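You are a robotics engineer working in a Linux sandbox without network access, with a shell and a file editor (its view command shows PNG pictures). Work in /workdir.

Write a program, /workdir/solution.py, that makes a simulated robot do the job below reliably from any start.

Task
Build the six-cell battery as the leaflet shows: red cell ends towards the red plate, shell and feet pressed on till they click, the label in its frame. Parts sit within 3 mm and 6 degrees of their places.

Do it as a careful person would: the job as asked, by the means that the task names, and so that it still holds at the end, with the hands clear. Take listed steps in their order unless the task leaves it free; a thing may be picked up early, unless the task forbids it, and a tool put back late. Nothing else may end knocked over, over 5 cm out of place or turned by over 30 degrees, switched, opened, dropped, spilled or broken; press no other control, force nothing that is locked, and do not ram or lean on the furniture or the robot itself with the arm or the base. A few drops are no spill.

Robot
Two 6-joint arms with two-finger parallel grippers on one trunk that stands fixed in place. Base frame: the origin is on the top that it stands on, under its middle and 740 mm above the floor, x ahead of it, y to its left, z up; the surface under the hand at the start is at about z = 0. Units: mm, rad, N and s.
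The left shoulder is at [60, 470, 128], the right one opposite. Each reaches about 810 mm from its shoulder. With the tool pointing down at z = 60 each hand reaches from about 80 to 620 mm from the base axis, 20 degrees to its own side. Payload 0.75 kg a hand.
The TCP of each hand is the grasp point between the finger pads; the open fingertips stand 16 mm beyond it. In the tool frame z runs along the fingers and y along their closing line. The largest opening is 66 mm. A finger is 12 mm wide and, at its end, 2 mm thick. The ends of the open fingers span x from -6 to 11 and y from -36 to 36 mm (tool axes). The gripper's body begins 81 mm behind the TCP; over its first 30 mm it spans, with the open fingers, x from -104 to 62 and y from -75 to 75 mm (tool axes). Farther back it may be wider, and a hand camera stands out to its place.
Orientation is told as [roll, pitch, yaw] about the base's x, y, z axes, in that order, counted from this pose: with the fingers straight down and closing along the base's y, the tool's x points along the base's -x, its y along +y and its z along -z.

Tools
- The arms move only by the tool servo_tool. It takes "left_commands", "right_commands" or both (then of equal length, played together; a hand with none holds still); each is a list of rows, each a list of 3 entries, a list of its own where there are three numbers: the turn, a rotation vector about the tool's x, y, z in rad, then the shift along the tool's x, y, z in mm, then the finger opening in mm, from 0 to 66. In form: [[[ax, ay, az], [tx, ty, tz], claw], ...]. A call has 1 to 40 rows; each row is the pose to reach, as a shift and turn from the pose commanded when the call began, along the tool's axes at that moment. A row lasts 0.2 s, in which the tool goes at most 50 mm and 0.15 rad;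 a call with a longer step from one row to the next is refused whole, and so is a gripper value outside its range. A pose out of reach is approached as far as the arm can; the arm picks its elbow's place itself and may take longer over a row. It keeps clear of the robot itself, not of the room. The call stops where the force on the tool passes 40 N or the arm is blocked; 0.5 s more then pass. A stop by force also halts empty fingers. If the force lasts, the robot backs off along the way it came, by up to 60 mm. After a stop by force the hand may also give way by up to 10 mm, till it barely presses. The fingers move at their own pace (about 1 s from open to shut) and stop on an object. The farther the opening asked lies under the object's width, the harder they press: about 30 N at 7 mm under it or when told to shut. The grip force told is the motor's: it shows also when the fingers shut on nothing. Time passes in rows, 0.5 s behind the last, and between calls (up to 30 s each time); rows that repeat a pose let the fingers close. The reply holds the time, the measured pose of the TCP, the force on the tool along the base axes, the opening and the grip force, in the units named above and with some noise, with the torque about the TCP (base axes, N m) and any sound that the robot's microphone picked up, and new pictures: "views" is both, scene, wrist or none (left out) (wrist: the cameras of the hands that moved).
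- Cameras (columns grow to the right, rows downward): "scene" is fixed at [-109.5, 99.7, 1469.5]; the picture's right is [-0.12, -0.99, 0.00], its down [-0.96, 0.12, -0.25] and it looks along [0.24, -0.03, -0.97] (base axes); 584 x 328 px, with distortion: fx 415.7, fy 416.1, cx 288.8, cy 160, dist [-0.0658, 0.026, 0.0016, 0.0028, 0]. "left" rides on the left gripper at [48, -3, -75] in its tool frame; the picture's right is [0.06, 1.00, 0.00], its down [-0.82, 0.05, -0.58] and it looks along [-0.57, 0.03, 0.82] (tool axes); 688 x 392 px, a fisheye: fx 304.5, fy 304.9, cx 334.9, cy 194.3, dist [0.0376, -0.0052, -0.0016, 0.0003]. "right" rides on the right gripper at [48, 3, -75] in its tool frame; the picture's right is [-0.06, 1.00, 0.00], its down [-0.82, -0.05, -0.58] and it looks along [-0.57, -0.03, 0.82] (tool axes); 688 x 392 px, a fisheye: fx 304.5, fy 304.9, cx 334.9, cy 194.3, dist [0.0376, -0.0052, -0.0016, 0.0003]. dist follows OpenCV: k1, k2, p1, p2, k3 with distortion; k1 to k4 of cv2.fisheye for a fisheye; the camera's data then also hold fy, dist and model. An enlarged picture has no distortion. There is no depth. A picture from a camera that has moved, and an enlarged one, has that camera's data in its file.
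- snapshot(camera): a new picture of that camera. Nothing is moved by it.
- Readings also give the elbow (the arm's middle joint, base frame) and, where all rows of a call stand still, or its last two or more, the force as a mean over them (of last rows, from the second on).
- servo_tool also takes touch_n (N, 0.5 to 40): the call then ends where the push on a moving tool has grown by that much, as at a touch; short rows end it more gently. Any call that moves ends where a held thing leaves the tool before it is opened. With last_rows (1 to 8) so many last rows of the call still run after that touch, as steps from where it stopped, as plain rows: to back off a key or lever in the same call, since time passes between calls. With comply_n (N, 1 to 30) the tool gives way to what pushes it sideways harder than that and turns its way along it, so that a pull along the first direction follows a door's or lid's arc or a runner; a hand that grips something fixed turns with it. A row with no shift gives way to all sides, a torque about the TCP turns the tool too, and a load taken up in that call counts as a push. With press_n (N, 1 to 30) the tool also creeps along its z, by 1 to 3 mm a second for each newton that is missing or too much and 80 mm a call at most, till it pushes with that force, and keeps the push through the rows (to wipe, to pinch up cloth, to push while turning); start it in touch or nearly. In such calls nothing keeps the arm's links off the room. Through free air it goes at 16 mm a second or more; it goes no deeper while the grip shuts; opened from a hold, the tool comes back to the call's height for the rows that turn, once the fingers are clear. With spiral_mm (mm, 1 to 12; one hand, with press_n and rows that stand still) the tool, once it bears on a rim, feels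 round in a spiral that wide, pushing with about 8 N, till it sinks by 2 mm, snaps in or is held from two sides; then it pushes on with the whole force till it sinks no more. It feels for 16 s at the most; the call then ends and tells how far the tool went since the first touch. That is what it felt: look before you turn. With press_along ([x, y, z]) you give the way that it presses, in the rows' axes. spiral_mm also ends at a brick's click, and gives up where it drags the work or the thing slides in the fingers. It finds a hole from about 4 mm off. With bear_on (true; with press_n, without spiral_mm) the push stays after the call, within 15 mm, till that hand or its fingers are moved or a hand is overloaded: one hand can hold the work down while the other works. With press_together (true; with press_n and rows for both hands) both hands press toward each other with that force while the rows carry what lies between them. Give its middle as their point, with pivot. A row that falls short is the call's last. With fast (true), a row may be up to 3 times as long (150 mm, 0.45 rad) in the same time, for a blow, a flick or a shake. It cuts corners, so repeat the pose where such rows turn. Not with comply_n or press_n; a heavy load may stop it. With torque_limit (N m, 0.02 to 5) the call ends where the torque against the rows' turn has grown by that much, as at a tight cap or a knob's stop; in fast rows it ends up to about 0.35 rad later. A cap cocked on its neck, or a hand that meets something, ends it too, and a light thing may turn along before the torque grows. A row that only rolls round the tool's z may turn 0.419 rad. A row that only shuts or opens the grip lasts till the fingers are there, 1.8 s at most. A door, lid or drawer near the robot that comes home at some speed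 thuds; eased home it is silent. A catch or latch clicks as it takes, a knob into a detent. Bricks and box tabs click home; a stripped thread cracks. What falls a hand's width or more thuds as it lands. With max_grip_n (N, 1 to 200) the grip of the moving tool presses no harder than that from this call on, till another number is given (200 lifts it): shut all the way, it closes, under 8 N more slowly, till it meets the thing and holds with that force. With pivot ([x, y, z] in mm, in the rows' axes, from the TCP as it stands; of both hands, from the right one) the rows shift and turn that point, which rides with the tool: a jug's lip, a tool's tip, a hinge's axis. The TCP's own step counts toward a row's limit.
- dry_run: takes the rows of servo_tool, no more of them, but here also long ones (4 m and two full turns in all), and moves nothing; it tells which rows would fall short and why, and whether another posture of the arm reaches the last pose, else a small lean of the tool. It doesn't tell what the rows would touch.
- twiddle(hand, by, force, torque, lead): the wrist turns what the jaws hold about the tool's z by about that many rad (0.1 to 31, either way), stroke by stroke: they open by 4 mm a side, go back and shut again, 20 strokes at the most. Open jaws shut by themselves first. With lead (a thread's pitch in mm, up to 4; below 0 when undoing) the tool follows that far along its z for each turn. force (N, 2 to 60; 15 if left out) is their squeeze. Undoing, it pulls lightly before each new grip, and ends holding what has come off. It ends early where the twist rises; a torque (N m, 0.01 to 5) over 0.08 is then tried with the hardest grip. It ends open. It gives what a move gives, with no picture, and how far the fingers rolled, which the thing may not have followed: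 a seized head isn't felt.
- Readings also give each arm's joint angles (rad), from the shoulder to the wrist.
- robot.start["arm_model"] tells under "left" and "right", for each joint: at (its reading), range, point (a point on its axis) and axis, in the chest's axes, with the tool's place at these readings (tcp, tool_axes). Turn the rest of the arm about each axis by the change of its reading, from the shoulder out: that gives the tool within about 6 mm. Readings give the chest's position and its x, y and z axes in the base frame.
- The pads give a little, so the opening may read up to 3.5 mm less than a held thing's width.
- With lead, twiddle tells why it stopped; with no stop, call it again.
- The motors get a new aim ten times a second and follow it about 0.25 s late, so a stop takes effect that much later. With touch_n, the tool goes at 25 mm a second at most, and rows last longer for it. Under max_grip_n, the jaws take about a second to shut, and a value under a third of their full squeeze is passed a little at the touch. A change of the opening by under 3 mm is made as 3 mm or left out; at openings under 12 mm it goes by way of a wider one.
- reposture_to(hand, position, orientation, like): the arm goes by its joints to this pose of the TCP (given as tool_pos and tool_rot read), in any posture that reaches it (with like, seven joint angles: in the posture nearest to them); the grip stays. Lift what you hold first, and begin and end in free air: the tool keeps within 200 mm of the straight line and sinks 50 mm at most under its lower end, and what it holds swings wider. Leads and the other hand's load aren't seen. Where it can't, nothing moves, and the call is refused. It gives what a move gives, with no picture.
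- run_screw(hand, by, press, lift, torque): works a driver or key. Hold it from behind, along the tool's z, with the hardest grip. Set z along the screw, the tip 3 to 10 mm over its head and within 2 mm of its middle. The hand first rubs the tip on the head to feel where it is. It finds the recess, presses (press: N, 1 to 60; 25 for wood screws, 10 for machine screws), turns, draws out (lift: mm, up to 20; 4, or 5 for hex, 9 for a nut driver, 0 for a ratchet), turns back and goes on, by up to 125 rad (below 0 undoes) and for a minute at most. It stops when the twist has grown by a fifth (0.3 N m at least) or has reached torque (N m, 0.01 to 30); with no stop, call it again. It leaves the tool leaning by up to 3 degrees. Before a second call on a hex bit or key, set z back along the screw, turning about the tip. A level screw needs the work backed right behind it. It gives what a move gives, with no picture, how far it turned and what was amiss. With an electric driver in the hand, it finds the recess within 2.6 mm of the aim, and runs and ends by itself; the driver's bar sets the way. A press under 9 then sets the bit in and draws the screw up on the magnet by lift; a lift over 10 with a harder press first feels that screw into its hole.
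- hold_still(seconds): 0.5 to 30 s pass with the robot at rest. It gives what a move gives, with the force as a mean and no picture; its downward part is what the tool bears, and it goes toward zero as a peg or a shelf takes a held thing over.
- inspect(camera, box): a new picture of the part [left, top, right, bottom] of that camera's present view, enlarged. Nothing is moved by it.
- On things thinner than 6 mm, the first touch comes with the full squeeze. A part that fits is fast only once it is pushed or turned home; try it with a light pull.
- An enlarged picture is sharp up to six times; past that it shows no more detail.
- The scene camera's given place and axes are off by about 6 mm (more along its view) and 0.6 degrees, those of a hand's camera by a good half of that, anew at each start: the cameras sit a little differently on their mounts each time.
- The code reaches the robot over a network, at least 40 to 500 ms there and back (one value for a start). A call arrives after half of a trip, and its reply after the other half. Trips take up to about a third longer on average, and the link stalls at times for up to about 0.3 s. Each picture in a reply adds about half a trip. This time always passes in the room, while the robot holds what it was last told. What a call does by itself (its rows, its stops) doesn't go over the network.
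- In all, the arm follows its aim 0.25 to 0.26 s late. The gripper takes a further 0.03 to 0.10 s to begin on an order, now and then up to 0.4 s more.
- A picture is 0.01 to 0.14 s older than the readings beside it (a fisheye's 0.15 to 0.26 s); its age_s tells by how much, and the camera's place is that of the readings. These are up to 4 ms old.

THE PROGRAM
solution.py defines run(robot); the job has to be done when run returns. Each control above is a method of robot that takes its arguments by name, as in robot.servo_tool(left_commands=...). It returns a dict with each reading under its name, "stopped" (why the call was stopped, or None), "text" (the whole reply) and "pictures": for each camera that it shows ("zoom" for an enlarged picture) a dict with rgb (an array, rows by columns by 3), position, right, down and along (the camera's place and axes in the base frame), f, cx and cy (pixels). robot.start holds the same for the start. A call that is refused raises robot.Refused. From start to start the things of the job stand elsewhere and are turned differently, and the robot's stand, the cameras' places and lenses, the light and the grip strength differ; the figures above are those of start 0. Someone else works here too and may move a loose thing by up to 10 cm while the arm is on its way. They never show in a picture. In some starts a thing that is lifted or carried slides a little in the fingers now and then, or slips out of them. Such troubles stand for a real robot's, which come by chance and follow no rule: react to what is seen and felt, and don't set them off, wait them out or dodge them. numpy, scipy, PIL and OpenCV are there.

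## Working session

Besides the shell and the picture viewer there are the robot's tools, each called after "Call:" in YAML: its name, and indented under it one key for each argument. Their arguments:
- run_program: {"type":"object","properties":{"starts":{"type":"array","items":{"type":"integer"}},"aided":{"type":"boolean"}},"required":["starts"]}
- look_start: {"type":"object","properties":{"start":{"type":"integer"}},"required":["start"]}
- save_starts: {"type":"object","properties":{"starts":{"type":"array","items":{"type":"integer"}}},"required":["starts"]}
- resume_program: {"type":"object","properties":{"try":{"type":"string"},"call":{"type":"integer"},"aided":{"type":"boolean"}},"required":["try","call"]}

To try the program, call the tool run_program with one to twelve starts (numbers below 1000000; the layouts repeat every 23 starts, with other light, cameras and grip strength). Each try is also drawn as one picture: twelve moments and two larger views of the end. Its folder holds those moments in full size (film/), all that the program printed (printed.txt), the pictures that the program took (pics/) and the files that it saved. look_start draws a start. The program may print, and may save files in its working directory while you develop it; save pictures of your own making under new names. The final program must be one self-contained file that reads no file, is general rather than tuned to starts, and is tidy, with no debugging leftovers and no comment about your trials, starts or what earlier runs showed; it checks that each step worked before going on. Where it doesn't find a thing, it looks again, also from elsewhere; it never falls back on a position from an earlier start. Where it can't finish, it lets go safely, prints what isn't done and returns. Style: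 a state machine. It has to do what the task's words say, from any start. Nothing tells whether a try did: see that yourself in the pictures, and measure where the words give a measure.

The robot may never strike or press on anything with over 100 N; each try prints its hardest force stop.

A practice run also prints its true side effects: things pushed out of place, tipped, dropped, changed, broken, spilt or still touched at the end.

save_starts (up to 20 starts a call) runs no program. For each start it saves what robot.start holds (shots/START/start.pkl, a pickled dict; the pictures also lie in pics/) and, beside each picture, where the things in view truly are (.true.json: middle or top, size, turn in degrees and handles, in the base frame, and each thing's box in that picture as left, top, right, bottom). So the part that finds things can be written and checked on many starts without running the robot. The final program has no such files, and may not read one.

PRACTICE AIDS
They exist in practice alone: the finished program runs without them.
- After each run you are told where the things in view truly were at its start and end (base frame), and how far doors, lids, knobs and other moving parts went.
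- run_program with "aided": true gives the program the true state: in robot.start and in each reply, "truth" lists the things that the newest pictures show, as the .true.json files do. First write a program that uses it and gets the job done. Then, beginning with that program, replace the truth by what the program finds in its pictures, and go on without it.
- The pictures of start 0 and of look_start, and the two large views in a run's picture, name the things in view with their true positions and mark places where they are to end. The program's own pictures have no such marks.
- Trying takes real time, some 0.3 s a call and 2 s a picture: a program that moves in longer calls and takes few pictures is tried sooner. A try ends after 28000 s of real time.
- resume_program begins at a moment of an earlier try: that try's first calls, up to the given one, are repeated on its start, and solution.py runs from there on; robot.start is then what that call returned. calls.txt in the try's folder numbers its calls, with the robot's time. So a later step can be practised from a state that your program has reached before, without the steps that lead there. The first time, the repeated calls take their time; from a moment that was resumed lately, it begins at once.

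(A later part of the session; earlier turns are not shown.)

```bash
cd /workdir && wc -l dev/src/* && cat dev/src/60_job.py
```

```text
   100 dev/src/10_geometry.py
   166 dev/src/15_pictures.py
   289 dev/src/20_arm.py
   164 dev/src/25_fit.py
   145 dev/src/30_jig.py
   193 dev/src/35_parts.py
   193 dev/src/40_bench.py
   118 dev/src/45_plans.py
   256 dev/src/50_skills.py
   151 dev/src/55_label.py
   428 dev/src/60_job.py
  2203 total
# --------------------------------------------------------------------------- the job

# Views of the jig, for the right arm: distance, yaw, pitch, roll, and how far towards the arm's own side.
HIGH_VIEWS = ((260, 0, 0.3, -0.2, 40), (200, 0, 0, 0.1, 0), (190, 0.9, 0.2, 0, 30), (250, 1.57, -0.1, 0, 30),
              (200, 1.57, 0.3, 0, 30), (300, 0.6, 0, 0.3, 0), (190, -0.7, 0.1, 0.3, 30), (240, -1.2, 0.35, 0, 60))
LOW_VIEWS = ((140, -1.57, 0, 0, 0), (140, -1.57, 0, 0, 60), (135, 0, 0, 0, 30), (140, 1.57, 0, 0, -30),
             (140, 1.57, 0, 0, 40), (135, 2.9, 0, 0, 30))
# Places of the left hand, and its pitch, from which it sees its half of the bench.
SURVEY = (((330, 470, 270), 0.3), ((410, 380, 290), -0.05), ((380, 150, 270), -0.1), ((260, 170, 260), 0.3),
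          ((160, 190, 270), 0.45))
KINDS = (BLACK_PLATE, RED_PLATE, BOARD, CONNECTOR, CELL, SHELL, FOOT)
PATIENCE = 60  # states without a part fitted, after which the job is given up


class Job:
    """The state machine. Each state is a method that returns the next state; one that goes wrong is followed by recover."""

    def __init__(self, robot):
        self.robot, self.bench = robot, Bench()
        self.arms = [Worker(robot, side, self.bench) for side in ('left', 'right')]
        self.arms[0].fellow, self.arms[1].fellow = self.arms[::-1]
        self.calibration = Calibration(self.arms)
        self.seat, self.part, self.arm, self.grasp, self.goal, self.laying = None, None, None, None, None, None
        self.doubted, self.missing, self.dropped, self.failed, self.effort = [], None, False, None, 0

    def run(self, state):
        while state != self.finish and self.effort < PATIENCE:
            self.effort += 1
            following = self.attempt(state)
            if following is None and state != self.recover:
                self.failed, self.effort = state.__name__, self.effort + 1
            state = following or self.recover
        self.finish()

    def attempt(self, step):
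        """The result of a step, or None if it went wrong."""
        try:
            return step()
        except (Trouble, self.robot.Refused, np.linalg.LinAlgError) as trouble:
            print('Trouble:', trouble)

    def use(self, arm):
        arm.fellow.park()
        self.arm = arm
        return arm

    def use_nearest(self):
        return self.use(min(self.arms, key=lambda arm: np.linalg.norm(arm.chain.shoulder - self.goal[:3, 3])))

    # ---- getting to know the place

    def view_jig(self, arm, views, lowest):
        for distance, yaw, pitch, roll, aside in views:
            for extra in (0, 30, 60, 90):
                point = self.calibration.jig[:3, 3] + (0, arm.sign * (aside + extra), FLOOR)
                tool = sighting(point, distance, -arm.sign * yaw, pitch, -arm.sign * roll)
                if tool[2, 3] > lowest and arm.can_go(tool):
                    arm.travel(tool)
                    self.calibration.add(arm.look())
                    break

    def find_jig(self):
        """Each arm finds the jig's marks, views them from all round, and then looks at its own fingers."""
        for arm in self.arms[::-1]:
            self.use(arm)
            for x, y in ((280, 120), (280, 20), (280, 220), (360, 100), (220, 100)):
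                arm.travel(tool_pose((x, arm.sign * y, 190), 0, 0.2))
                if self.calibration.add(arm.look()):
                    break
            else:
                raise Trouble('the jig is not found')
            self.view_jig(arm, HIGH_VIEWS, 100)
            arm.travel(tool_pose((250, arm.sign * 280, 150), 0, 0.3))
            for opening in (22, 66):
                arm.grip(opening)
                self.robot.hold_still(seconds=0.5)
                self.calibration.add_fingers(arm.zoom((215, 75, 455, 235)))
        self.calibration.solve()
        self.bench.jig = self.calibration.jig
        return self.survey

    def survey(self):
        """Looks over the whole bench, and notes the leaflet, the dispenser and the parts."""
        views = []
        for arm in self.arms:
            self.use(arm)
            for (x, y, z), pitch in SURVEY[::-1]:
                arm.travel(tool_pose((x, arm.sign * y, z), 0, pitch))
                views.append(arm.look())
                self.bench.note_bare(views[-1])
        self.bench.find_edges()
        self.bench.find_leaflet(views)
        self.note_label(views)
        for kind in KINDS:
            for view in views:
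                self.note_all(view, kind)
        return self.refine

    def note_label(self, views):
        """Notes the label, and the dispenser under it."""
        fits = [fit for view in views for fit in find(view, LABEL, lambda place: self.bench.top.clearance(place) < 0, DISPENSER_TOP)]
        best = max(fits, key=lambda fit: fit.score, default=None)
        if best is not None and best.score > LABEL.sure:
            self.bench.note(LABEL, best)
            self.bench.note_dispenser(best.pose)

    def note_all(self, view, kind, in_jig=False):
        """Notes the loose parts of a kind that a picture shows on the bench, or else on top of the jig."""
        def wanted(place):
            return self.bench.may_lie(place) and self.bench.in_jig(place) == in_jig and not self.bench.is_fitted(kind, place)
        for fit in find(view, kind, wanted, 22.0 if in_jig else 3.0):
            doubted = any(other is kind and np.linalg.norm(place - fit.pose[:3, 3]) < 15 for other, place in self.doubted)
            if wanted(fit.pose[:3, 3]) and fit.score > kind.sure + (0.1 if doubted else 0.0 if in_jig else -0.15):
                self.bench.note(kind, fit)

    def refine(self):
        """Views the marks from the height at which the hands will work."""
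        for arm in self.arms[::-1]:
            self.view_jig(self.use(arm), LOW_VIEWS, 50)
        self.calibration.solve()
        self.bench.jig = self.calibration.jig
        return self.choose

    # ---- what to do next

    def choose(self):
        """The next seat of the leaflet, and for it the part that lies farthest to the same side."""
        self.seat = next((seat for seat in self.bench.seats if seat.part is None), None)
        if self.seat is None:
            return self.finish
        seats = self.bench.open_seats(self.seat.kind)
        parts = sorted(self.bench.loose(self.seat.kind), key=lambda part: -part.score)[:len(seats)]
        if not parts or self.missing is not None:
            return self.search
        parts = [part for part in parts if part.score > part.kind.sure] or parts[:1]
        side = np.sign(self.seat.pose[0, 3] - np.mean([seat.pose[0, 3] for seat in seats]))
        if self.part not in parts:
            self.part = max(parts, key=lambda part: -side * part.place[1])
        return self.take_label if self.part.kind is LABEL else self.fetch

    def look_over(self, place, kind):
        arm = self.use(self.arms[int(place[1] < 0)])
        for turns in ((0, 0.5, -0.5, 1.0, -1.0), (1.3, -1.3, 2.0, -2.0)):
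            if arm.face(place * (1, 1, 0), 300, 0, turns, slant=0.15):
                view = arm.zoom_on(place[None] * (1, 1, 0), 125)
                if kind is LABEL:
                    self.note_label([view])
                else:
                    self.note_all(view, kind)
                if kind is not LABEL and self.dropped:
                    self.note_all(view, kind, in_jig=True)

    def search(self):
        """Looks for a missing part: where it was last, beside its fellows, and then all over the bench."""
        kind = self.seat.kind
        places = [] if self.missing is None else [self.missing]
        places += [part.place for part in self.bench.parts if kind in PLATES and part.kind in PLATES and part.seat is None]
        places += [np.array([x, y, 0.0]) for y in (300, 500, 100, -100, -300, -500) for x in (390, 170)]
        self.missing = None
        for place in places:
            self.look_over(place, kind)
            if any(part.score > kind.sure for part in self.bench.loose(kind)):
                return self.choose
        if self.bench.loose(kind):
            return self.choose
        self.doubted = []
        raise Trouble('no %s is found' % kind.name)

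    # ---- moving one part

    def plan(self, planner, arms):
        plan = planner.best(self.part.pose, arms)
        if plan is NO_PLAN:
            self.doubt()
            raise Trouble('the %s is out of reach' % self.part.kind.name)
        self.grasp = self.part.pose @ plan.turn @ plan.hold
        return plan

    def doubt(self):
        self.bench.forget([self.part])
        self.doubted.append((self.part.kind, self.part.place))
        self.dropped |= self.bench.in_jig(self.part.place)
        if self.part.score > self.part.kind.sure:
            self.missing = self.part.place

    def fetch(self):
        """Measures the part from two sides, takes it and lifts it."""
        part, kind = self.part, self.part.kind
        plan = self.plan(Planner(self.bench, self.arms, part, self.seat), self.arms)
        arm = self.use(plan.arm)
        views = [arm.side_view(kind, part.pose, self.grasp)]
        fit = locate(views[0], kind, part.pose)
        if fit.score < kind.sure:
            self.doubt()
            return self.choose
        part.pose, part.score = fit.pose, fit.score
        self.bench.forget([other for other in self.bench.overlapping(kind, part.pose) if other is not part])
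        plan = self.plan(Planner(self.bench, self.arms, part, self.seat), [arm])
        hover = shifted(self.grasp, UP * HOVER)
        arm.open_for(hover)
        arm.travel(hover)
        views.append(arm.picture_of(kind, part.pose))
        fit = Fit(kind.shape, views, part.pose, spread_of(kind, 1.5)).run()
        if min(rating(kind.shape, view, fit.pose) for view in views) < kind.sure - 0.22:
            raise Trouble('the %s is not where it was' % kind.name)
        part.pose, self.goal = fit.pose, self.bench.seated(self.seat, fit.pose)
        if self.goal is not None and kind not in (SHELL, FOOT):
            return self.accept if self.seat.pressed else self.press
        self.goal = plan.goal
        arm.take(part, part.pose @ plan.turn, plan.hold)
        arm.rise(HOVER + 6)
        return self.hand_over if part.toppled else self.relay if plan.goal is None else self.insert

    def relay(self):
        """Stands the part on a bare spot from where it can be taken to its seat."""
        frame = Planner(self.bench, self.arms, self.part, self.seat).resting_place(self.arm, inverse(self.arm.in_hand))
        if frame is None:
            raise Trouble('there is no room to put the %s down' % self.part.kind.name)
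        self.arm.set_down(frame)
        return self.fetch

    def hand_over(self):
        """Passes a toppled part to the other hand, which takes it by its faces."""
        giver, taker, part, kind = self.arm, self.arm.fellow, self.part, self.part.kind
        giver.travel(giver.tool_for(self.goal))
        giver.measure_load()
        frame = giver.pose @ giver.in_hand
        along = -np.sign(inverse(giver.in_hand)[0, 3]) * handing_place(kind)
        hold = min((holding(along, kind.tips, yaw) for yaw in (0, np.pi)), key=lambda hold: taker.cost(frame @ hold, 20, []))
        taker.grip(40)
        taker.move(frame @ hold @ pose((0, 0, -90)))
        taker.move(frame @ hold @ pose((0, 0, -HOVER)), 12.0)
        views = [taker.picture_of(kind, frame), giver.picture_of(kind, frame)]
        part.pose = Fit(kind.shape, views, frame, spread_of(kind, 1.5)).run().pose
        taker.take(part, part.pose, hold)
        giver.let_go(14.0)
        giver.back_off(70)
        self.use(taker)
        planner = Planner(self.bench, self.arms, part, self.seat)
        cost, self.goal = planner.putting(taker, hold)
        return self.insert if cost < planner.least + RELAY else self.relay

    def insert(self):
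        """Brings the held part over its seat, lowers it in and lets go."""
        arm, kind = self.arm, self.part.kind
        arm.sounds = arm.fellow.sounds = ''
        arm.travel(shifted(arm.tool_for(self.goal), UP * (kind.entry + 8)))
        (arm.tuck_in if kind is CELL else arm.slot_in)(self.goal)
        arm.let_go(4.0 if kind is CELL else 6.0)
        arm.rise(HOVER)
        return self.check

    def check(self):
        """Looks from two sides whether the part lies in its seat; if it lies askew, it is taken anew."""
        arm, part, kind = self.arm, self.part, self.part.kind
        arm.open_for(arm.pose)
        views = [arm.picture_of(kind, self.goal), arm.side_view(kind, self.goal, arm.pose)]
        fit = Fit(kind.shape, views, self.goal, spread_of(kind, 2.0)).run()
        part.pose, error = fit.pose, inverse(self.goal) @ fit.pose
        if fit.score < kind.sure - 0.15 or (kind is CELL and fit.colours < 0.7):
            if kind in PLATES + (BOARD, CONNECTOR):
                return self.feel
            self.doubt()
            raise Trouble('the %s is not seen in its seat' % kind.name)
        tilt = abs(error[2, 0]) * kind.half[0]
        if np.abs(error[:2, 3]).max() > 2.6 or error[2, 3] + tilt > kind.release + kind.play + 3:
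            raise Trouble('the %s lies askew' % kind.name)
        return self.click if kind in (SHELL, FOOT) else self.press

    def feel(self):
        """Feels for the top of a part that is hard to see in its seat."""
        kind = self.part.kind
        self.arm.grip(0)
        if self.arm.press(self.goal @ pose(UP * (kind.half[2] - 4.5)), 0) < 2:
            self.doubt()
            raise Trouble('the %s is not in its seat' % kind.name)
        return self.press

    def press(self):
        """Presses the part down: a cell with a finger on either side of its crest, the tight connector also on its ends."""
        kind = self.part.kind
        opening, lower, yaws = (12, 2.0, ALONG) if kind is CELL else (0, 0.0, ACROSS + ALONG)
        top, self.seat.pressed = self.goal @ pose(UP * (kind.half[2] - lower)), True
        if self.arm.pressing(top, yaws)[0] == np.inf:
            self.use(self.arm.fellow)
        self.arm.grip(opening)
        heights = [self.arm.press(top, kind.force, lambda height: height < 0.7, yaws)]
        if kind is CONNECTOR:
            heights = [self.arm.press(top @ pose((along, 0, -1)), 20.0) - 1 for along in (-12, 12)]
        if max(heights) > 2.0:
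            raise Trouble('the %s does not go home' % kind.name)
        return self.accept

    def click(self):
        """Presses the shell or a foot on until it is heard to click."""
        kind = self.part.kind
        for along in (0, -65, 65) if kind is SHELL else (0, 0):
            if not self.has_clicked():
                self.use_nearest().grip(0)
                self.arm.press(self.goal @ pose((along, 0, kind.half[2] - 1)), kind.force, lambda height: self.has_clicked())
        if not self.has_clicked():
            raise Trouble('the %s does not click' % kind.name)
        return self.accept

    def has_clicked(self):
        return any('snap' in arm.sounds for arm in self.arms)

    def accept(self):
        self.part.seat, self.seat.part, self.part.pose = self.seat, self.part, self.goal
        self.dropped, self.effort = False, 0
        return self.choose

    # ---- the label

    def take_label(self):
        """Pinches the label's overhanging end and peels the label off the dispenser."""
        part = self.part
        plan = label_plan(self.bench, self.arms, part, self.seat)
        if plan is NO_PLAN:
            raise Trouble('the label is out of reach')
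        arm, self.grasp, self.goal = self.use(plan.arm), part.pose @ bent(TAKING) @ plan.hold, plan.goal
        if not arm.face(part.place, 170, 0, (0, 0.5, -0.5, 1.0, -1.0)):
            raise Trouble('the dispenser is out of sight')
        fit = locate(arm.picture_of(LABEL, part.pose, 25.0), LABEL, part.pose)
        if fit.score < LABEL.sure:
            self.doubt()
            return self.choose
        self.bench.note_dispenser(fit.pose)
        arm.grip(32)
        arm.travel(fit.pose @ bent(TAKING) @ plan.hold @ pose((0, 0, -35)))
        fit = Fit(LABEL.shape, [arm.picture_of(LABEL, fit.pose)], fit.pose, (2, 2, 2, 0.01, 0.01, 0.02)).run()
        if fit.score < LABEL.sure:
            raise Trouble('the label is not where it was')
        part.pose, tool = fit.pose, fit.pose @ bent(TAKING) @ plan.hold
        arm.settle(tool @ pose((0, 0, -20)), across=1.0, height=1.0, turn=0.02)
        arm.move(tool, 4.0)
        arm.settle(tool, across=0.8, height=0.8, turn=0.015, tries=4)
        arm.grip(0)
        for shift in PEEL:
            arm.move(shifted(tool, part.pose[:3, :3] @ shift), 4.0, free=False)
        if rating(LABEL.shape, arm.picture_of(LABEL, part.pose), part.pose) > LABEL.sure:
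            raise Trouble('the label has stayed on the dispenser')
        arm.held, arm.in_hand = part, inverse(plan.hold)
        del self.bench.fixtures['overhang']
        return self.bring_label

    def bring_label(self):
        """Hangs the label over its frame, and checks how it is held."""
        self.laying = Laying(self.arm, self.goal)
        self.laying.approach()
        for height in (15, 8):
            self.arm.move(self.laying.tool(0, UP * height), 8.0)
            if not self.laying.measure_hold():
                self.arm.held = None
                self.doubt()
                raise Trouble('the label is not in the hand')
        return self.lay_label

    def lay_label(self):
        """Lays the label from its free end on; if it lies off its place, it is peeled up and laid again."""
        for allowed in (1.3, 1.5, 1.8, 2.1, 2.4):
            self.laying.line_up()
            if self.laying.roll_down() < allowed:
                self.laying.release()
                return self.smooth_label
            self.laying.go_through((0.9, 0.6, 0.3, 0))
        raise Trouble('the label does not lie in its frame')

    def smooth_label(self):
        """Presses the label on from end to end, and checks that it lies in its frame."""
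        views = [self.laying.framed_picture()]
        fit = Fit(flap_shape(2), views, self.laying.goal @ FREE_END, (2.5, 2.5, 0.3, 0.003, 0.003, 0.04)).run()
        error = inverse(self.laying.goal) @ fit.pose @ inverse(FREE_END)
        if fit.score < LABEL.sure - 0.1:
            self.arm.held = self.part
            self.arm.grip(0)
            raise Trouble('the label has not stayed on the shell')
        if np.linalg.norm(error[:2, 3]) > 3 or abs(yaw_of(error)) > 0.1:
            print('The label sticks beside its place')
            return self.finish
        arm = self.use_nearest()
        arm.grip(0)
        for along in (34, 11, -11, -34):
            arm.press(self.goal @ pose((along, 0, -1)), 8.0)
        return self.accept

    # ---- mishaps, and the end

    def recover(self):
        """Gets the hands clear after a mishap and decides how to go on."""
        for arm in self.arms:
            if arm.held is not None and arm.held.kind is not LABEL and not arm.grips(arm.held.kind, inverse(arm.in_hand)):
                self.bench.forget([arm.held])
                arm.held, self.missing, self.dropped = None, arm.pose[:3, 3], True
        for arm in sorted(self.arms, key=lambda arm: arm.held is not None):
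            arm.get_clear()
        if self.seat is None:
            return getattr(self, self.failed)
        if self.failed in ('fetch', 'take_label') and self.grasp is not None:
            self.part.failures.append((self.arm, self.grasp))
        self.arm = next((arm for arm in self.arms if arm.held is not None), self.arm)
        if self.arm.held is None:
            return self.choose
        if self.part.kind is LABEL:
            return self.bring_label
        return self.hand_over if abs(self.arm.in_hand[2, 2]) < 0.5 else self.relay

    def finish(self):
        """Puts down what is still held, takes the hands clear and tells what is left undone."""
        for arm in self.arms:
            if arm.held is not None and arm.held.kind is not LABEL:
                self.arm = arm
                self.attempt(self.relay)
            if arm.held is not None:
                self.attempt(arm.unload)
        for arm in self.arms:
            self.attempt(arm.get_clear)
            self.attempt(arm.park)
        undone = [seat for seat in self.bench.seats if seat.part is None]
        for seat in undone:
            print('Not done: the %s of step %d' % (seat.kind.name, seat.step))
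        if not undone:
            print('The battery is built')


def run(robot):
    job = Job(robot)
    job.run(job.find_jig)
```

```bash
cd /workdir && cat dev/src/50_skills.py dev/src/45_plans.py
```

```text
# --------------------------------------------------------------------------- what an arm can do

HOVER = 24.0
FOREARM = 42.0
ALONG, ACROSS = (0, np.pi), (np.pi / 2, -np.pi / 2)


def squared(frame, hold):
    """A held part's pose in the tool's frame as the pads leave it: midway between them and parallel to them."""
    across = frame[:3, :3] @ hold[:3, 1]
    return pose(frame[:3, 3] * (1, 0, 1), rotation(np.cross(across, (0, 1, 0))) @ frame[:3, :3])


def sighting(point, distance, yaw, pitch=0.0, roll=0.0, slant=0.36):
    """The tool's pose from which its camera sees that point at that distance; at the usual slant, between the fingers."""
    return tool_pose(point, yaw, pitch, roll) @ pose(-np.array([48, 0, -75]) - distance * unit((-slant, 0, 0.93)))


class Worker(Arm):
    """An arm that knows the bench: it keeps clear of things, looks at parts, takes them and sets them down."""

    def __init__(self, robot, side, bench):
        super().__init__(robot, side)
        self.bench, self.parking = bench, tool_pose((280, self.sign * 400, 230))
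        self.fellow = None
        bench.note_arm(self)

    # ---- getting about

    def load(self):
        if self.held is not None:
            return apply(self.in_hand, grid(np.linspace(-1, 1, 9), (-1, 1), (-1, 1)) * self.held.kind.half)

    def forearm_room(self, joints):
        forearm = np.linspace(*self.chain.links(joints)[1][[2, 4]], 9)
        return min(box.clearance(forearm).min() for box in self.bench.walls + [self.bench.fixtures['trunk']]) - FOREARM

    def room(self, path, width=0.0):
        """The least room that the arm and its load have in these postures."""
        boxes, width = self.bench.boxes([self.held]) + hand_boxes(self.fellow.pose), max(self.width, self.claw, width)
        return min(min(self.bench.clearance(self.chain.forward(joints), width, boxes, self.load()), self.forearm_room(joints))
                   for joints in path)

    def can_go(self, tool):
        """Whether the hand can get to that pose and open wide there."""
        joints = self.chain.posture(tool)
        return joints is not None and self.room([joints], 66) > 10 and self.route(tool) is not None

    def open_for(self, tool):
        """Opens the fingers as wide as there is room for at that pose."""
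        self.grip(next((width for width in range(66, 20, -6) if self.bench.fixture_room(tool, width) > 0), 20))

    def raised(self, tool, height):
        return self.chain.drawn_in(shifted(tool, UP * max(height - tool[2, 3], 0)))

    def routes(self, target):
        """Ways to target, the lowest and shortest first, as their room to spare and their joint angles."""
        for height in np.unique(np.maximum((CARRY, 100, 135, 180, 240), min(self.pose[2, 3], target[2, 3]))):
            first, last = self.raised(self.pose, height), self.raised(target, height)
            hubs = [pose((270, self.sign * aside, height), end[:3, :3]) for aside in (200, 20) for end in (first, last)]
            for stops, arc in [([last], False), ([last], True)] + [([hub, last], False) for hub in hubs]:
                try:
                    rise, across = self.line(first, 12.0), []
                    for stop in stops:
                        across += self.line(stop, start=(rise + across)[-1], arc=arc)
                    fall = self.line(target, 12.0, across[-1])
                except Trouble:
                    continue
                yield self.room(rise[-1:] + across), rise + rise[-1:] * (len(rise) > 1) + across + across[-1:] * (len(fall) > 1) + fall

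    def route(self, target):
        """The first roomy way up, across and down to target, else the roomiest; or None."""
        best = (-2.0, None)
        for route in self.routes(target):
            best = max(best, route, key=lambda option: option[0])
            if best[0] > 9:
                break
        return best[1]

    def travel(self, target):
        path = self.route(target)
        if path is None:
            raise Trouble('the %s arm has no clear way' % self.side)
        self.follow(path)

    def rise(self, height):
        self.move(self.raised(self.pose, self.pose[2, 3] + height), 5.0, free=False)

    def back_off(self, distance, step=10.0):
        self.move(self.pose @ pose((0, 0, -distance)), step, free=False)

    def get_clear(self):
        """Draws the hand out of its work; an empty one opens a little first."""
        low, beside = self.pose[2, 3] < CARRY + 25, np.linalg.norm((self.pose - self.fellow.pose)[:3, 3]) < 100
        if self.held is None and (low or beside):
            self.grip(self.width + 8)
            self.back_off(70 if beside else 30, 5.0)
        elif low:
            self.rise(30)

    def park(self):
        if np.linalg.norm((self.pose - self.parking)[:3, 3]) > 30:
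            self.travel(self.parking)

    def cost(self, tool, opening, boxes):
        """How awkward it is to come down to that pose and work there."""
        joints = self.chain.posture(tool)
        if joints is None or self.chain.posture(shifted(tool, UP * 32), 0.3) is None or self.forearm_room(joints) < 3:
            return np.inf
        room, stretch = self.bench.clearance(tool, opening, boxes), np.linalg.norm(self.chain.wrist(tool)) - REACH
        return max(3 - room, 0) + 2 * max(-room, 0) + 0.2 * abs(joints[5]) + max(stretch + 35, 0) / 8

    # ---- looking

    def picture_of(self, kind, frame, margin=10.0):
        return self.zoom_on(kind.corners(frame), margin)

    def face(self, point, distance, yaw, turns, pitch=0.0, slant=0.36):
        """Goes to look at a point, with the hand turned from yaw by the first of these angles that serves; tells whether one did."""
        for extra, lean in ((0, 0.0), (0, 0.25), (0, -0.25), (45, 0.0), (45, 0.3), (45, -0.3)):
            for turn in turns:
                tool = sighting(point, distance + extra, yaw + turn, pitch + lean, slant=slant)
                if self.can_go(tool):
                    self.travel(tool)
                    self.grip(66)
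                    return True
        return False

    def side_view(self, kind, frame, tool):
        """A picture of a part from beside the pose in which the tool is to work on it."""
        yaw = yaw_of(tool @ pose(axes=DOWN))
        if not self.face(frame[:3, 3], max(110 + kind.half[0], 140), yaw, (0.8, -0.8, 0.45, -0.45, 1.4, -1.4, 0)):
            self.travel(self.raised(tool, 110))
            self.grip(66)
        return self.picture_of(kind, frame, 25.0)

    def measure_load(self):
        """Finds how the part lies in the fingers."""
        kind = self.held.kind
        view = self.picture_of(kind, self.pose @ self.in_hand).in_hand()
        turn = 1.5 / max(kind.half[0], 20)
        fit, slid = (Fit(kind.shape, [view], self.in_hand, spread, np.eye(3)).run() for spread in
                     ((2, 0.25, 1.2, 0.003, turn, 0.004), (4, 0.25, 3, 0.003, 2.5 * turn, 0.004)))
        fit = slid if slid.score > fit.score + 0.05 else fit
        if fit.score < kind.sure - 0.25:
            raise Trouble('the %s is not seen in the hand' % kind.name)
        self.in_hand = fit.pose

    # ---- handling

    def grips(self, kind, hold):
        return thickness(kind, hold) - kind.squash < self.width < thickness(kind, hold) + 2

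    def take(self, part, frame, hold):
        """Comes down from just above a part and closes on it; if it gets no proper hold, once more a little lower."""
        kind, tool = part.kind, frame @ hold
        opening = max(thickness(kind, hold) + 9, 14)
        self.grip(opening)
        self.settle(tool @ pose((0, 0, -16)), across=1.0, height=2.5, turn=0.02)
        self.move(tool @ pose((0, 0, -3)), 4.0)
        for deeper in (0.0, 2.0):
            self.settle(tool @ pose((0, 0, deeper)), across=0.8, height=0.7, turn=0.015, tries=4)
            if np.linalg.norm((self.pose - tool)[:3, 3]) > 3.5:
                self.bench.note_snags(apply(self.pose, TIP + grid((0,), (-opening / 2, opening / 2), (0,))))
                raise Trouble('the fingers do not get round the %s' % kind.name)
            in_hand = squared(inverse(self.pose) @ frame, hold)
            self.grip(0, kind.squeeze)
            if self.grips(kind, hold):
                self.held, self.in_hand, self.bench.snags = part, in_hand, []
                return
            missed = self.width < thickness(kind, hold) / 3
            self.grip(opening)
            if missed:
                break
        raise Trouble('the fingers missed the %s' % kind.name)

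    def tool_for(self, frame):
        return frame @ inverse(self.in_hand)

    def let_go(self, by):
        self.held.pose, self.held = self.pose @ self.in_hand, None
        self.grip(max(self.width + by, 13))

    def set_down(self, frame):
        """Stands the held part on the bench."""
        self.travel(shifted(self.tool_for(frame), UP * HOVER))
        self.measure_load()
        tool = self.tool_for(frame)
        self.settle(shifted(tool, UP * 8), across=1.5, height=2.0)
        self.descend(shifted(tool, UP * -0.8), 2.0)
        self.let_go(14.0)
        self.rise(HOVER)

    def unload(self):
        """Lowers what is held till it bears on something, and lets go."""
        self.descend(shifted(self.pose, UP * (TIP[2] + 3 - self.pose[2, 3])))
        self.let_go(14.0)
        self.back_off(HOVER)

    def slot_in(self, goal):
        """Lowers the held part into its seat, trying a little to each side until it goes in."""
        kind = self.held.kind
        for offset in ((0, 0), (0, 0), (0, 0.9), (0, -0.9), (1.2, 0), (-1.2, 0)):
            self.measure_load()
            tool = self.tool_for(goal @ pose((*offset, 0)))
            self.settle(shifted(tool, UP * kind.entry))
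            if self.descend(shifted(tool, UP * kind.release)) < kind.play:
                return
            self.move(shifted(tool, UP * (kind.entry + 3)), 3.0, free=False)
        raise Trouble('the %s does not go into its seat' % kind.name)

    def tuck_in(self, goal):
        """Lowers a cell with one end first, slides that end against its plate and lets the other end down."""
        def tool(way, along, height, tilt):
            return self.tool_for(goal @ pose((way * along, 0, height), rotation((0, way * tilt, 0))))
        first = min((1, -1), key=lambda way: np.linalg.norm(self.chain.wrist(tool(way, 0, 20, 0.13))))
        for way, shove in ((first, 2.0), (first, 3.5), (-first, 2.5)):
            self.measure_load()
            self.settle(tool(way, -1.5, CELL.entry, 0.13), across=0.7)
            if self.descend(tool(way, -1.5, 15.5, 0.13)) < CELL.play:
                self.move(tool(way, shove, 15.5, 0.13), 1.2, free=False)
                self.move(tool(way, shove - 0.8, 11.5, 0.0), 1.2, free=False)
                if self.descend(tool(way, shove - 1.4, CELL.release, 0.0)) < CELL.play:
                    return
            self.move(tool(way, 0, CELL.entry + 3, 0.0), 3.0, free=False)
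        raise Trouble('the cell does not go between its plates')

    def pressing(self, spot, yaws):
        """The best pose in which to press on a spot, after its cost."""
        boxes = list(self.bench.fixtures.values()) + hand_boxes(self.fellow.pose)
        tools = [spot @ holding(0, -3 * abs(lean), yaw, lean) for lean in LEANS[:7] for yaw in yaws]
        return cheapest((self.cost(tool, 0, boxes) + rank / 2, tool) for rank, tool in enumerate(tools))

    def bear_on(self, spot, force, done=lambda height: False, yaws=ACROSS + ALONG):
        """Presses on a spot with the fingertips, ever harder, until done(height over it); gives that height."""
        cost, tool = self.pressing(spot, yaws)
        if cost == np.inf:
            raise Trouble('the %s arm cannot press there' % self.side)
        self.travel(shifted(tool, UP * 12))
        self.settle(shifted(tool, UP * 10), across=0.8, height=2.0, turn=0.02)
        height, aim = self.descend(tool), tool
        try:
            for push in np.arange(8, force + 1, 4):
                if done(height) or self.force[2] > 37:
                    break
                self.push(aim, push)
                drift, height = (self.pose - tool)[:3, 3] * (1, 1, 0), self.above(tool)
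                aim = shifted(aim, -0.6 * drift.clip(-1.5, 1.5))
        except Trouble as stop:
            print('The press ended early:', stop)
        return height

    def press(self, *how):
        height = self.bear_on(*how)
        self.rise(14)
        return height
# --------------------------------------------------------------------------- choosing an arm and a hold

LEANS = (0.0, 0.15, -0.15, 0.3, -0.3, 0.42, -0.42, 0.55, -0.55)
RELAY = 9.0  # the cost of standing a part on the bench and taking it anew

# A plan: the arm; the turn from the part's pose to its pose in the shut fingers, and the tool's pose in that;
# and the pose to bring it to, or None if it has to go by way of the bench.
Plan = namedtuple('Plan', 'cost arm turn hold goal')
NO_PLAN = Plan(np.inf, None, None, None, None)


def holding(along, tips, yaw=0.0, lean=0.0):
    """The tool's pose in the frame of a part that it holds from above."""
    return tool_pose((along, 0, tips + 4 * abs(np.sin(lean))), yaw, lean) @ pose(-TIP)


def thickness(kind, hold):
    return 2 * kind.half[np.abs(hold[:3, 1]).argmax()]


def handing_place(kind):
    """How far from a part's middle each of two hands holds it."""
    return min(kind.half[0] - 9, 14)


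def holds(part):
    """The ways to take a part, each with its cost and whether it also serves to put the part in."""
    kind = part.kind
    if part.toppled:
        upright = pose(axes=rotation((np.sign(part.pose[2, 1]) * -np.pi / 2, 0, 0)))
        return [(upright @ holding(way * handing_place(kind), 1.0 - kind.half[1], yaw, lean), 10 * abs(lean), True)
                for way in (1, -1) for yaw in (0, np.pi) for lean in LEANS[:7]]
    ways = [(holding(along, kind.tips, yaw, lean), abs(along) / 7 + 10 * abs(lean), abs(lean) < 0.5)
            for along in kind.shifts for yaw in ((0, np.pi) if kind is CELL else (0,)) for lean in LEANS]
    if kind is CELL:
        ways += [(pose(axes=rotation((roll, 0, 0))) @ hold, cost + 2.5, serves) for hold, cost, serves in ways for roll in (0.2, -0.2)]
    if kind in PLATES + (CONNECTOR,):
        ways += [(holding(0, -2.0, np.pi / 2, lean), 3 + 10 * abs(lean), False) for lean in LEANS]
    if kind is CONNECTOR:
        ways += [(holding(0, 3.5, np.pi / 2, lean), 6 + 10 * abs(lean), True) for lean in LEANS[:5]]
    return ways


def turns(part):
    """The turns by which the fingers may come at a part, each with its cost; a roll tips any but a cell a little."""
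    kind = part.kind
    rolls = {CELL: ((0.2, 1.6), (0.4, 3.2), (0.55, 20)), SHELL: ((0.06, 6), (0.14, 30)), FOOT: ()}
    rolls = rolls.get(kind, ((0.13, 30),) if part.toppled else ((0.13, 6), (0.26, 30), (0.4, 50)))
    rolls = [(0, 0)] + [(way * roll, cost) for roll, cost in rolls for way in (1, -1)]
    return [(spin @ pose(axes=rotation((roll, 0, 0))), cost) for roll, cost in rolls
            for spin in kind.spins[:1 if part.toppled else None]]


def meetings(arm, hold):
    """The pose in which an arm holds out a toppled part, its top turned to the other arm."""
    frames = [pose((290, 0, 130), rotation((arm.sign * np.pi / 4, 0, 0)) @ rotation((0, 0, yaw))) for yaw in (0, np.pi)]
    return [frame for frame in frames if (frame @ hold)[2, 2] < 0]


def cheapest(options):
    return min(options, key=lambda option: option[0], default=(np.inf, None))


class Planner:
    """Plans for bringing a part to a seat."""

    def __init__(self, bench, arms, part, seat):
        self.bench, self.arms, self.part, self.seat = bench, arms, part, seat
        self.round_seat = bench.boxes([part] + [other for other in bench.parts if other.kind is CELL or not other.seat], jig=False)
        ways = [(arm, hold, cost, *(self.putting(arm, hold) if serves else (np.inf, None)))
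                for arm in arms for hold, cost, serves in holds(part)]
        self.least = min(cost + put for _, _, cost, put, _ in ways)
        if self.least == np.inf:
            raise Trouble('the seat of the %s is out of reach' % part.kind.name)
        self.options = [Plan(cost + put - self.least, arm, None, hold, goal) if part.toppled or put < self.least + RELAY
                        else Plan(cost + RELAY, arm, None, hold, None) for arm, hold, cost, put, goal in ways]

    def putting(self, arm, hold):
        """The cost of putting the part in with that hold, and its pose then."""
        kind = self.part.kind
        goals = meetings(arm, hold) if self.part.toppled else [self.bench.goal(self.seat) @ spin for spin in kind.spins]
        return cheapest((arm.cost(goal @ pose(kind.release * UP) @ hold, thickness(kind, hold) + 5, self.round_seat), goal)
                        for goal in goals)

    def best(self, frame, arms):
        """The cheapest plan if the part lies at that pose."""
        boxes, best = self.bench.boxes([self.part]), NO_PLAN
        for option in sorted(self.options, key=lambda option: option.cost):
            for turn, cost in turns(self.part) if option.arm in arms else ():
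                if option.cost + cost < best.cost:
                    tool = frame @ turn @ option.hold
                    cost += self.part.wariness(option.arm, tool)
                    cost += option.arm.cost(tool, thickness(self.part.kind, option.hold) + 8, boxes)
                    best = cheapest([best, option._replace(cost=option.cost + cost, turn=turn)])
        return best

    def resting_place(self, arm, hold):
        """A bare spot on which that arm can stand the part, and from which it gets to its seat most easily."""
        half, bench = self.part.kind.half, self.bench
        boxes, side = bench.boxes([self.part]), np.sign(bench.goal(self.seat)[1, 3])
        ground = grid(np.linspace(-1, 1, 9) * (half[0] + 10), np.linspace(-1, 1, 5) * (half[1] + 14), (-half[2],))
        frames = np.array([flat_pose(x, y, half[2], yaw) for x, y, yaw in
                           grid(range(110, 450, 15), range(-300, 310, 15), np.arange(8) * np.pi / 4)])
        frames = frames[np.linalg.norm(carried(frames @ hold, np.array([[0, 0, -WRIST_TO_TCP]]))[:, 0] - arm.chain.shoulder, axis=1) < REACH - 14]
        frames = frames[bench.is_bare(carried(frames, ground)).all(1)]
        room = np.min([box.clearance(carried(frames, ground + 10 * UP)).min(1) for box in boxes], 0)
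        order = np.argsort(np.abs(frames[:, 1, 3] - side * 25) / 15 - np.minimum(room, 25) / 6)
        best = (np.inf, None)
        for rank, frame in enumerate(frames[order][room[order] > 0][:500]):
            tool, opening = frame @ hold, thickness(self.part.kind, hold) + 14
            cost = arm.cost(tool, opening, boxes) + max(15 - bench.fixture_room(tool, opening), 0) / 4
            if cost < best[0]:
                cost += self.best(frame, self.arms).cost
            if cost < best[0] and arm.route(shifted(tool, UP * HOVER)) is not None:
                best = (cost, frame)
            if best[0] < 2 + rank / 40:
                break
        return best[1]
```

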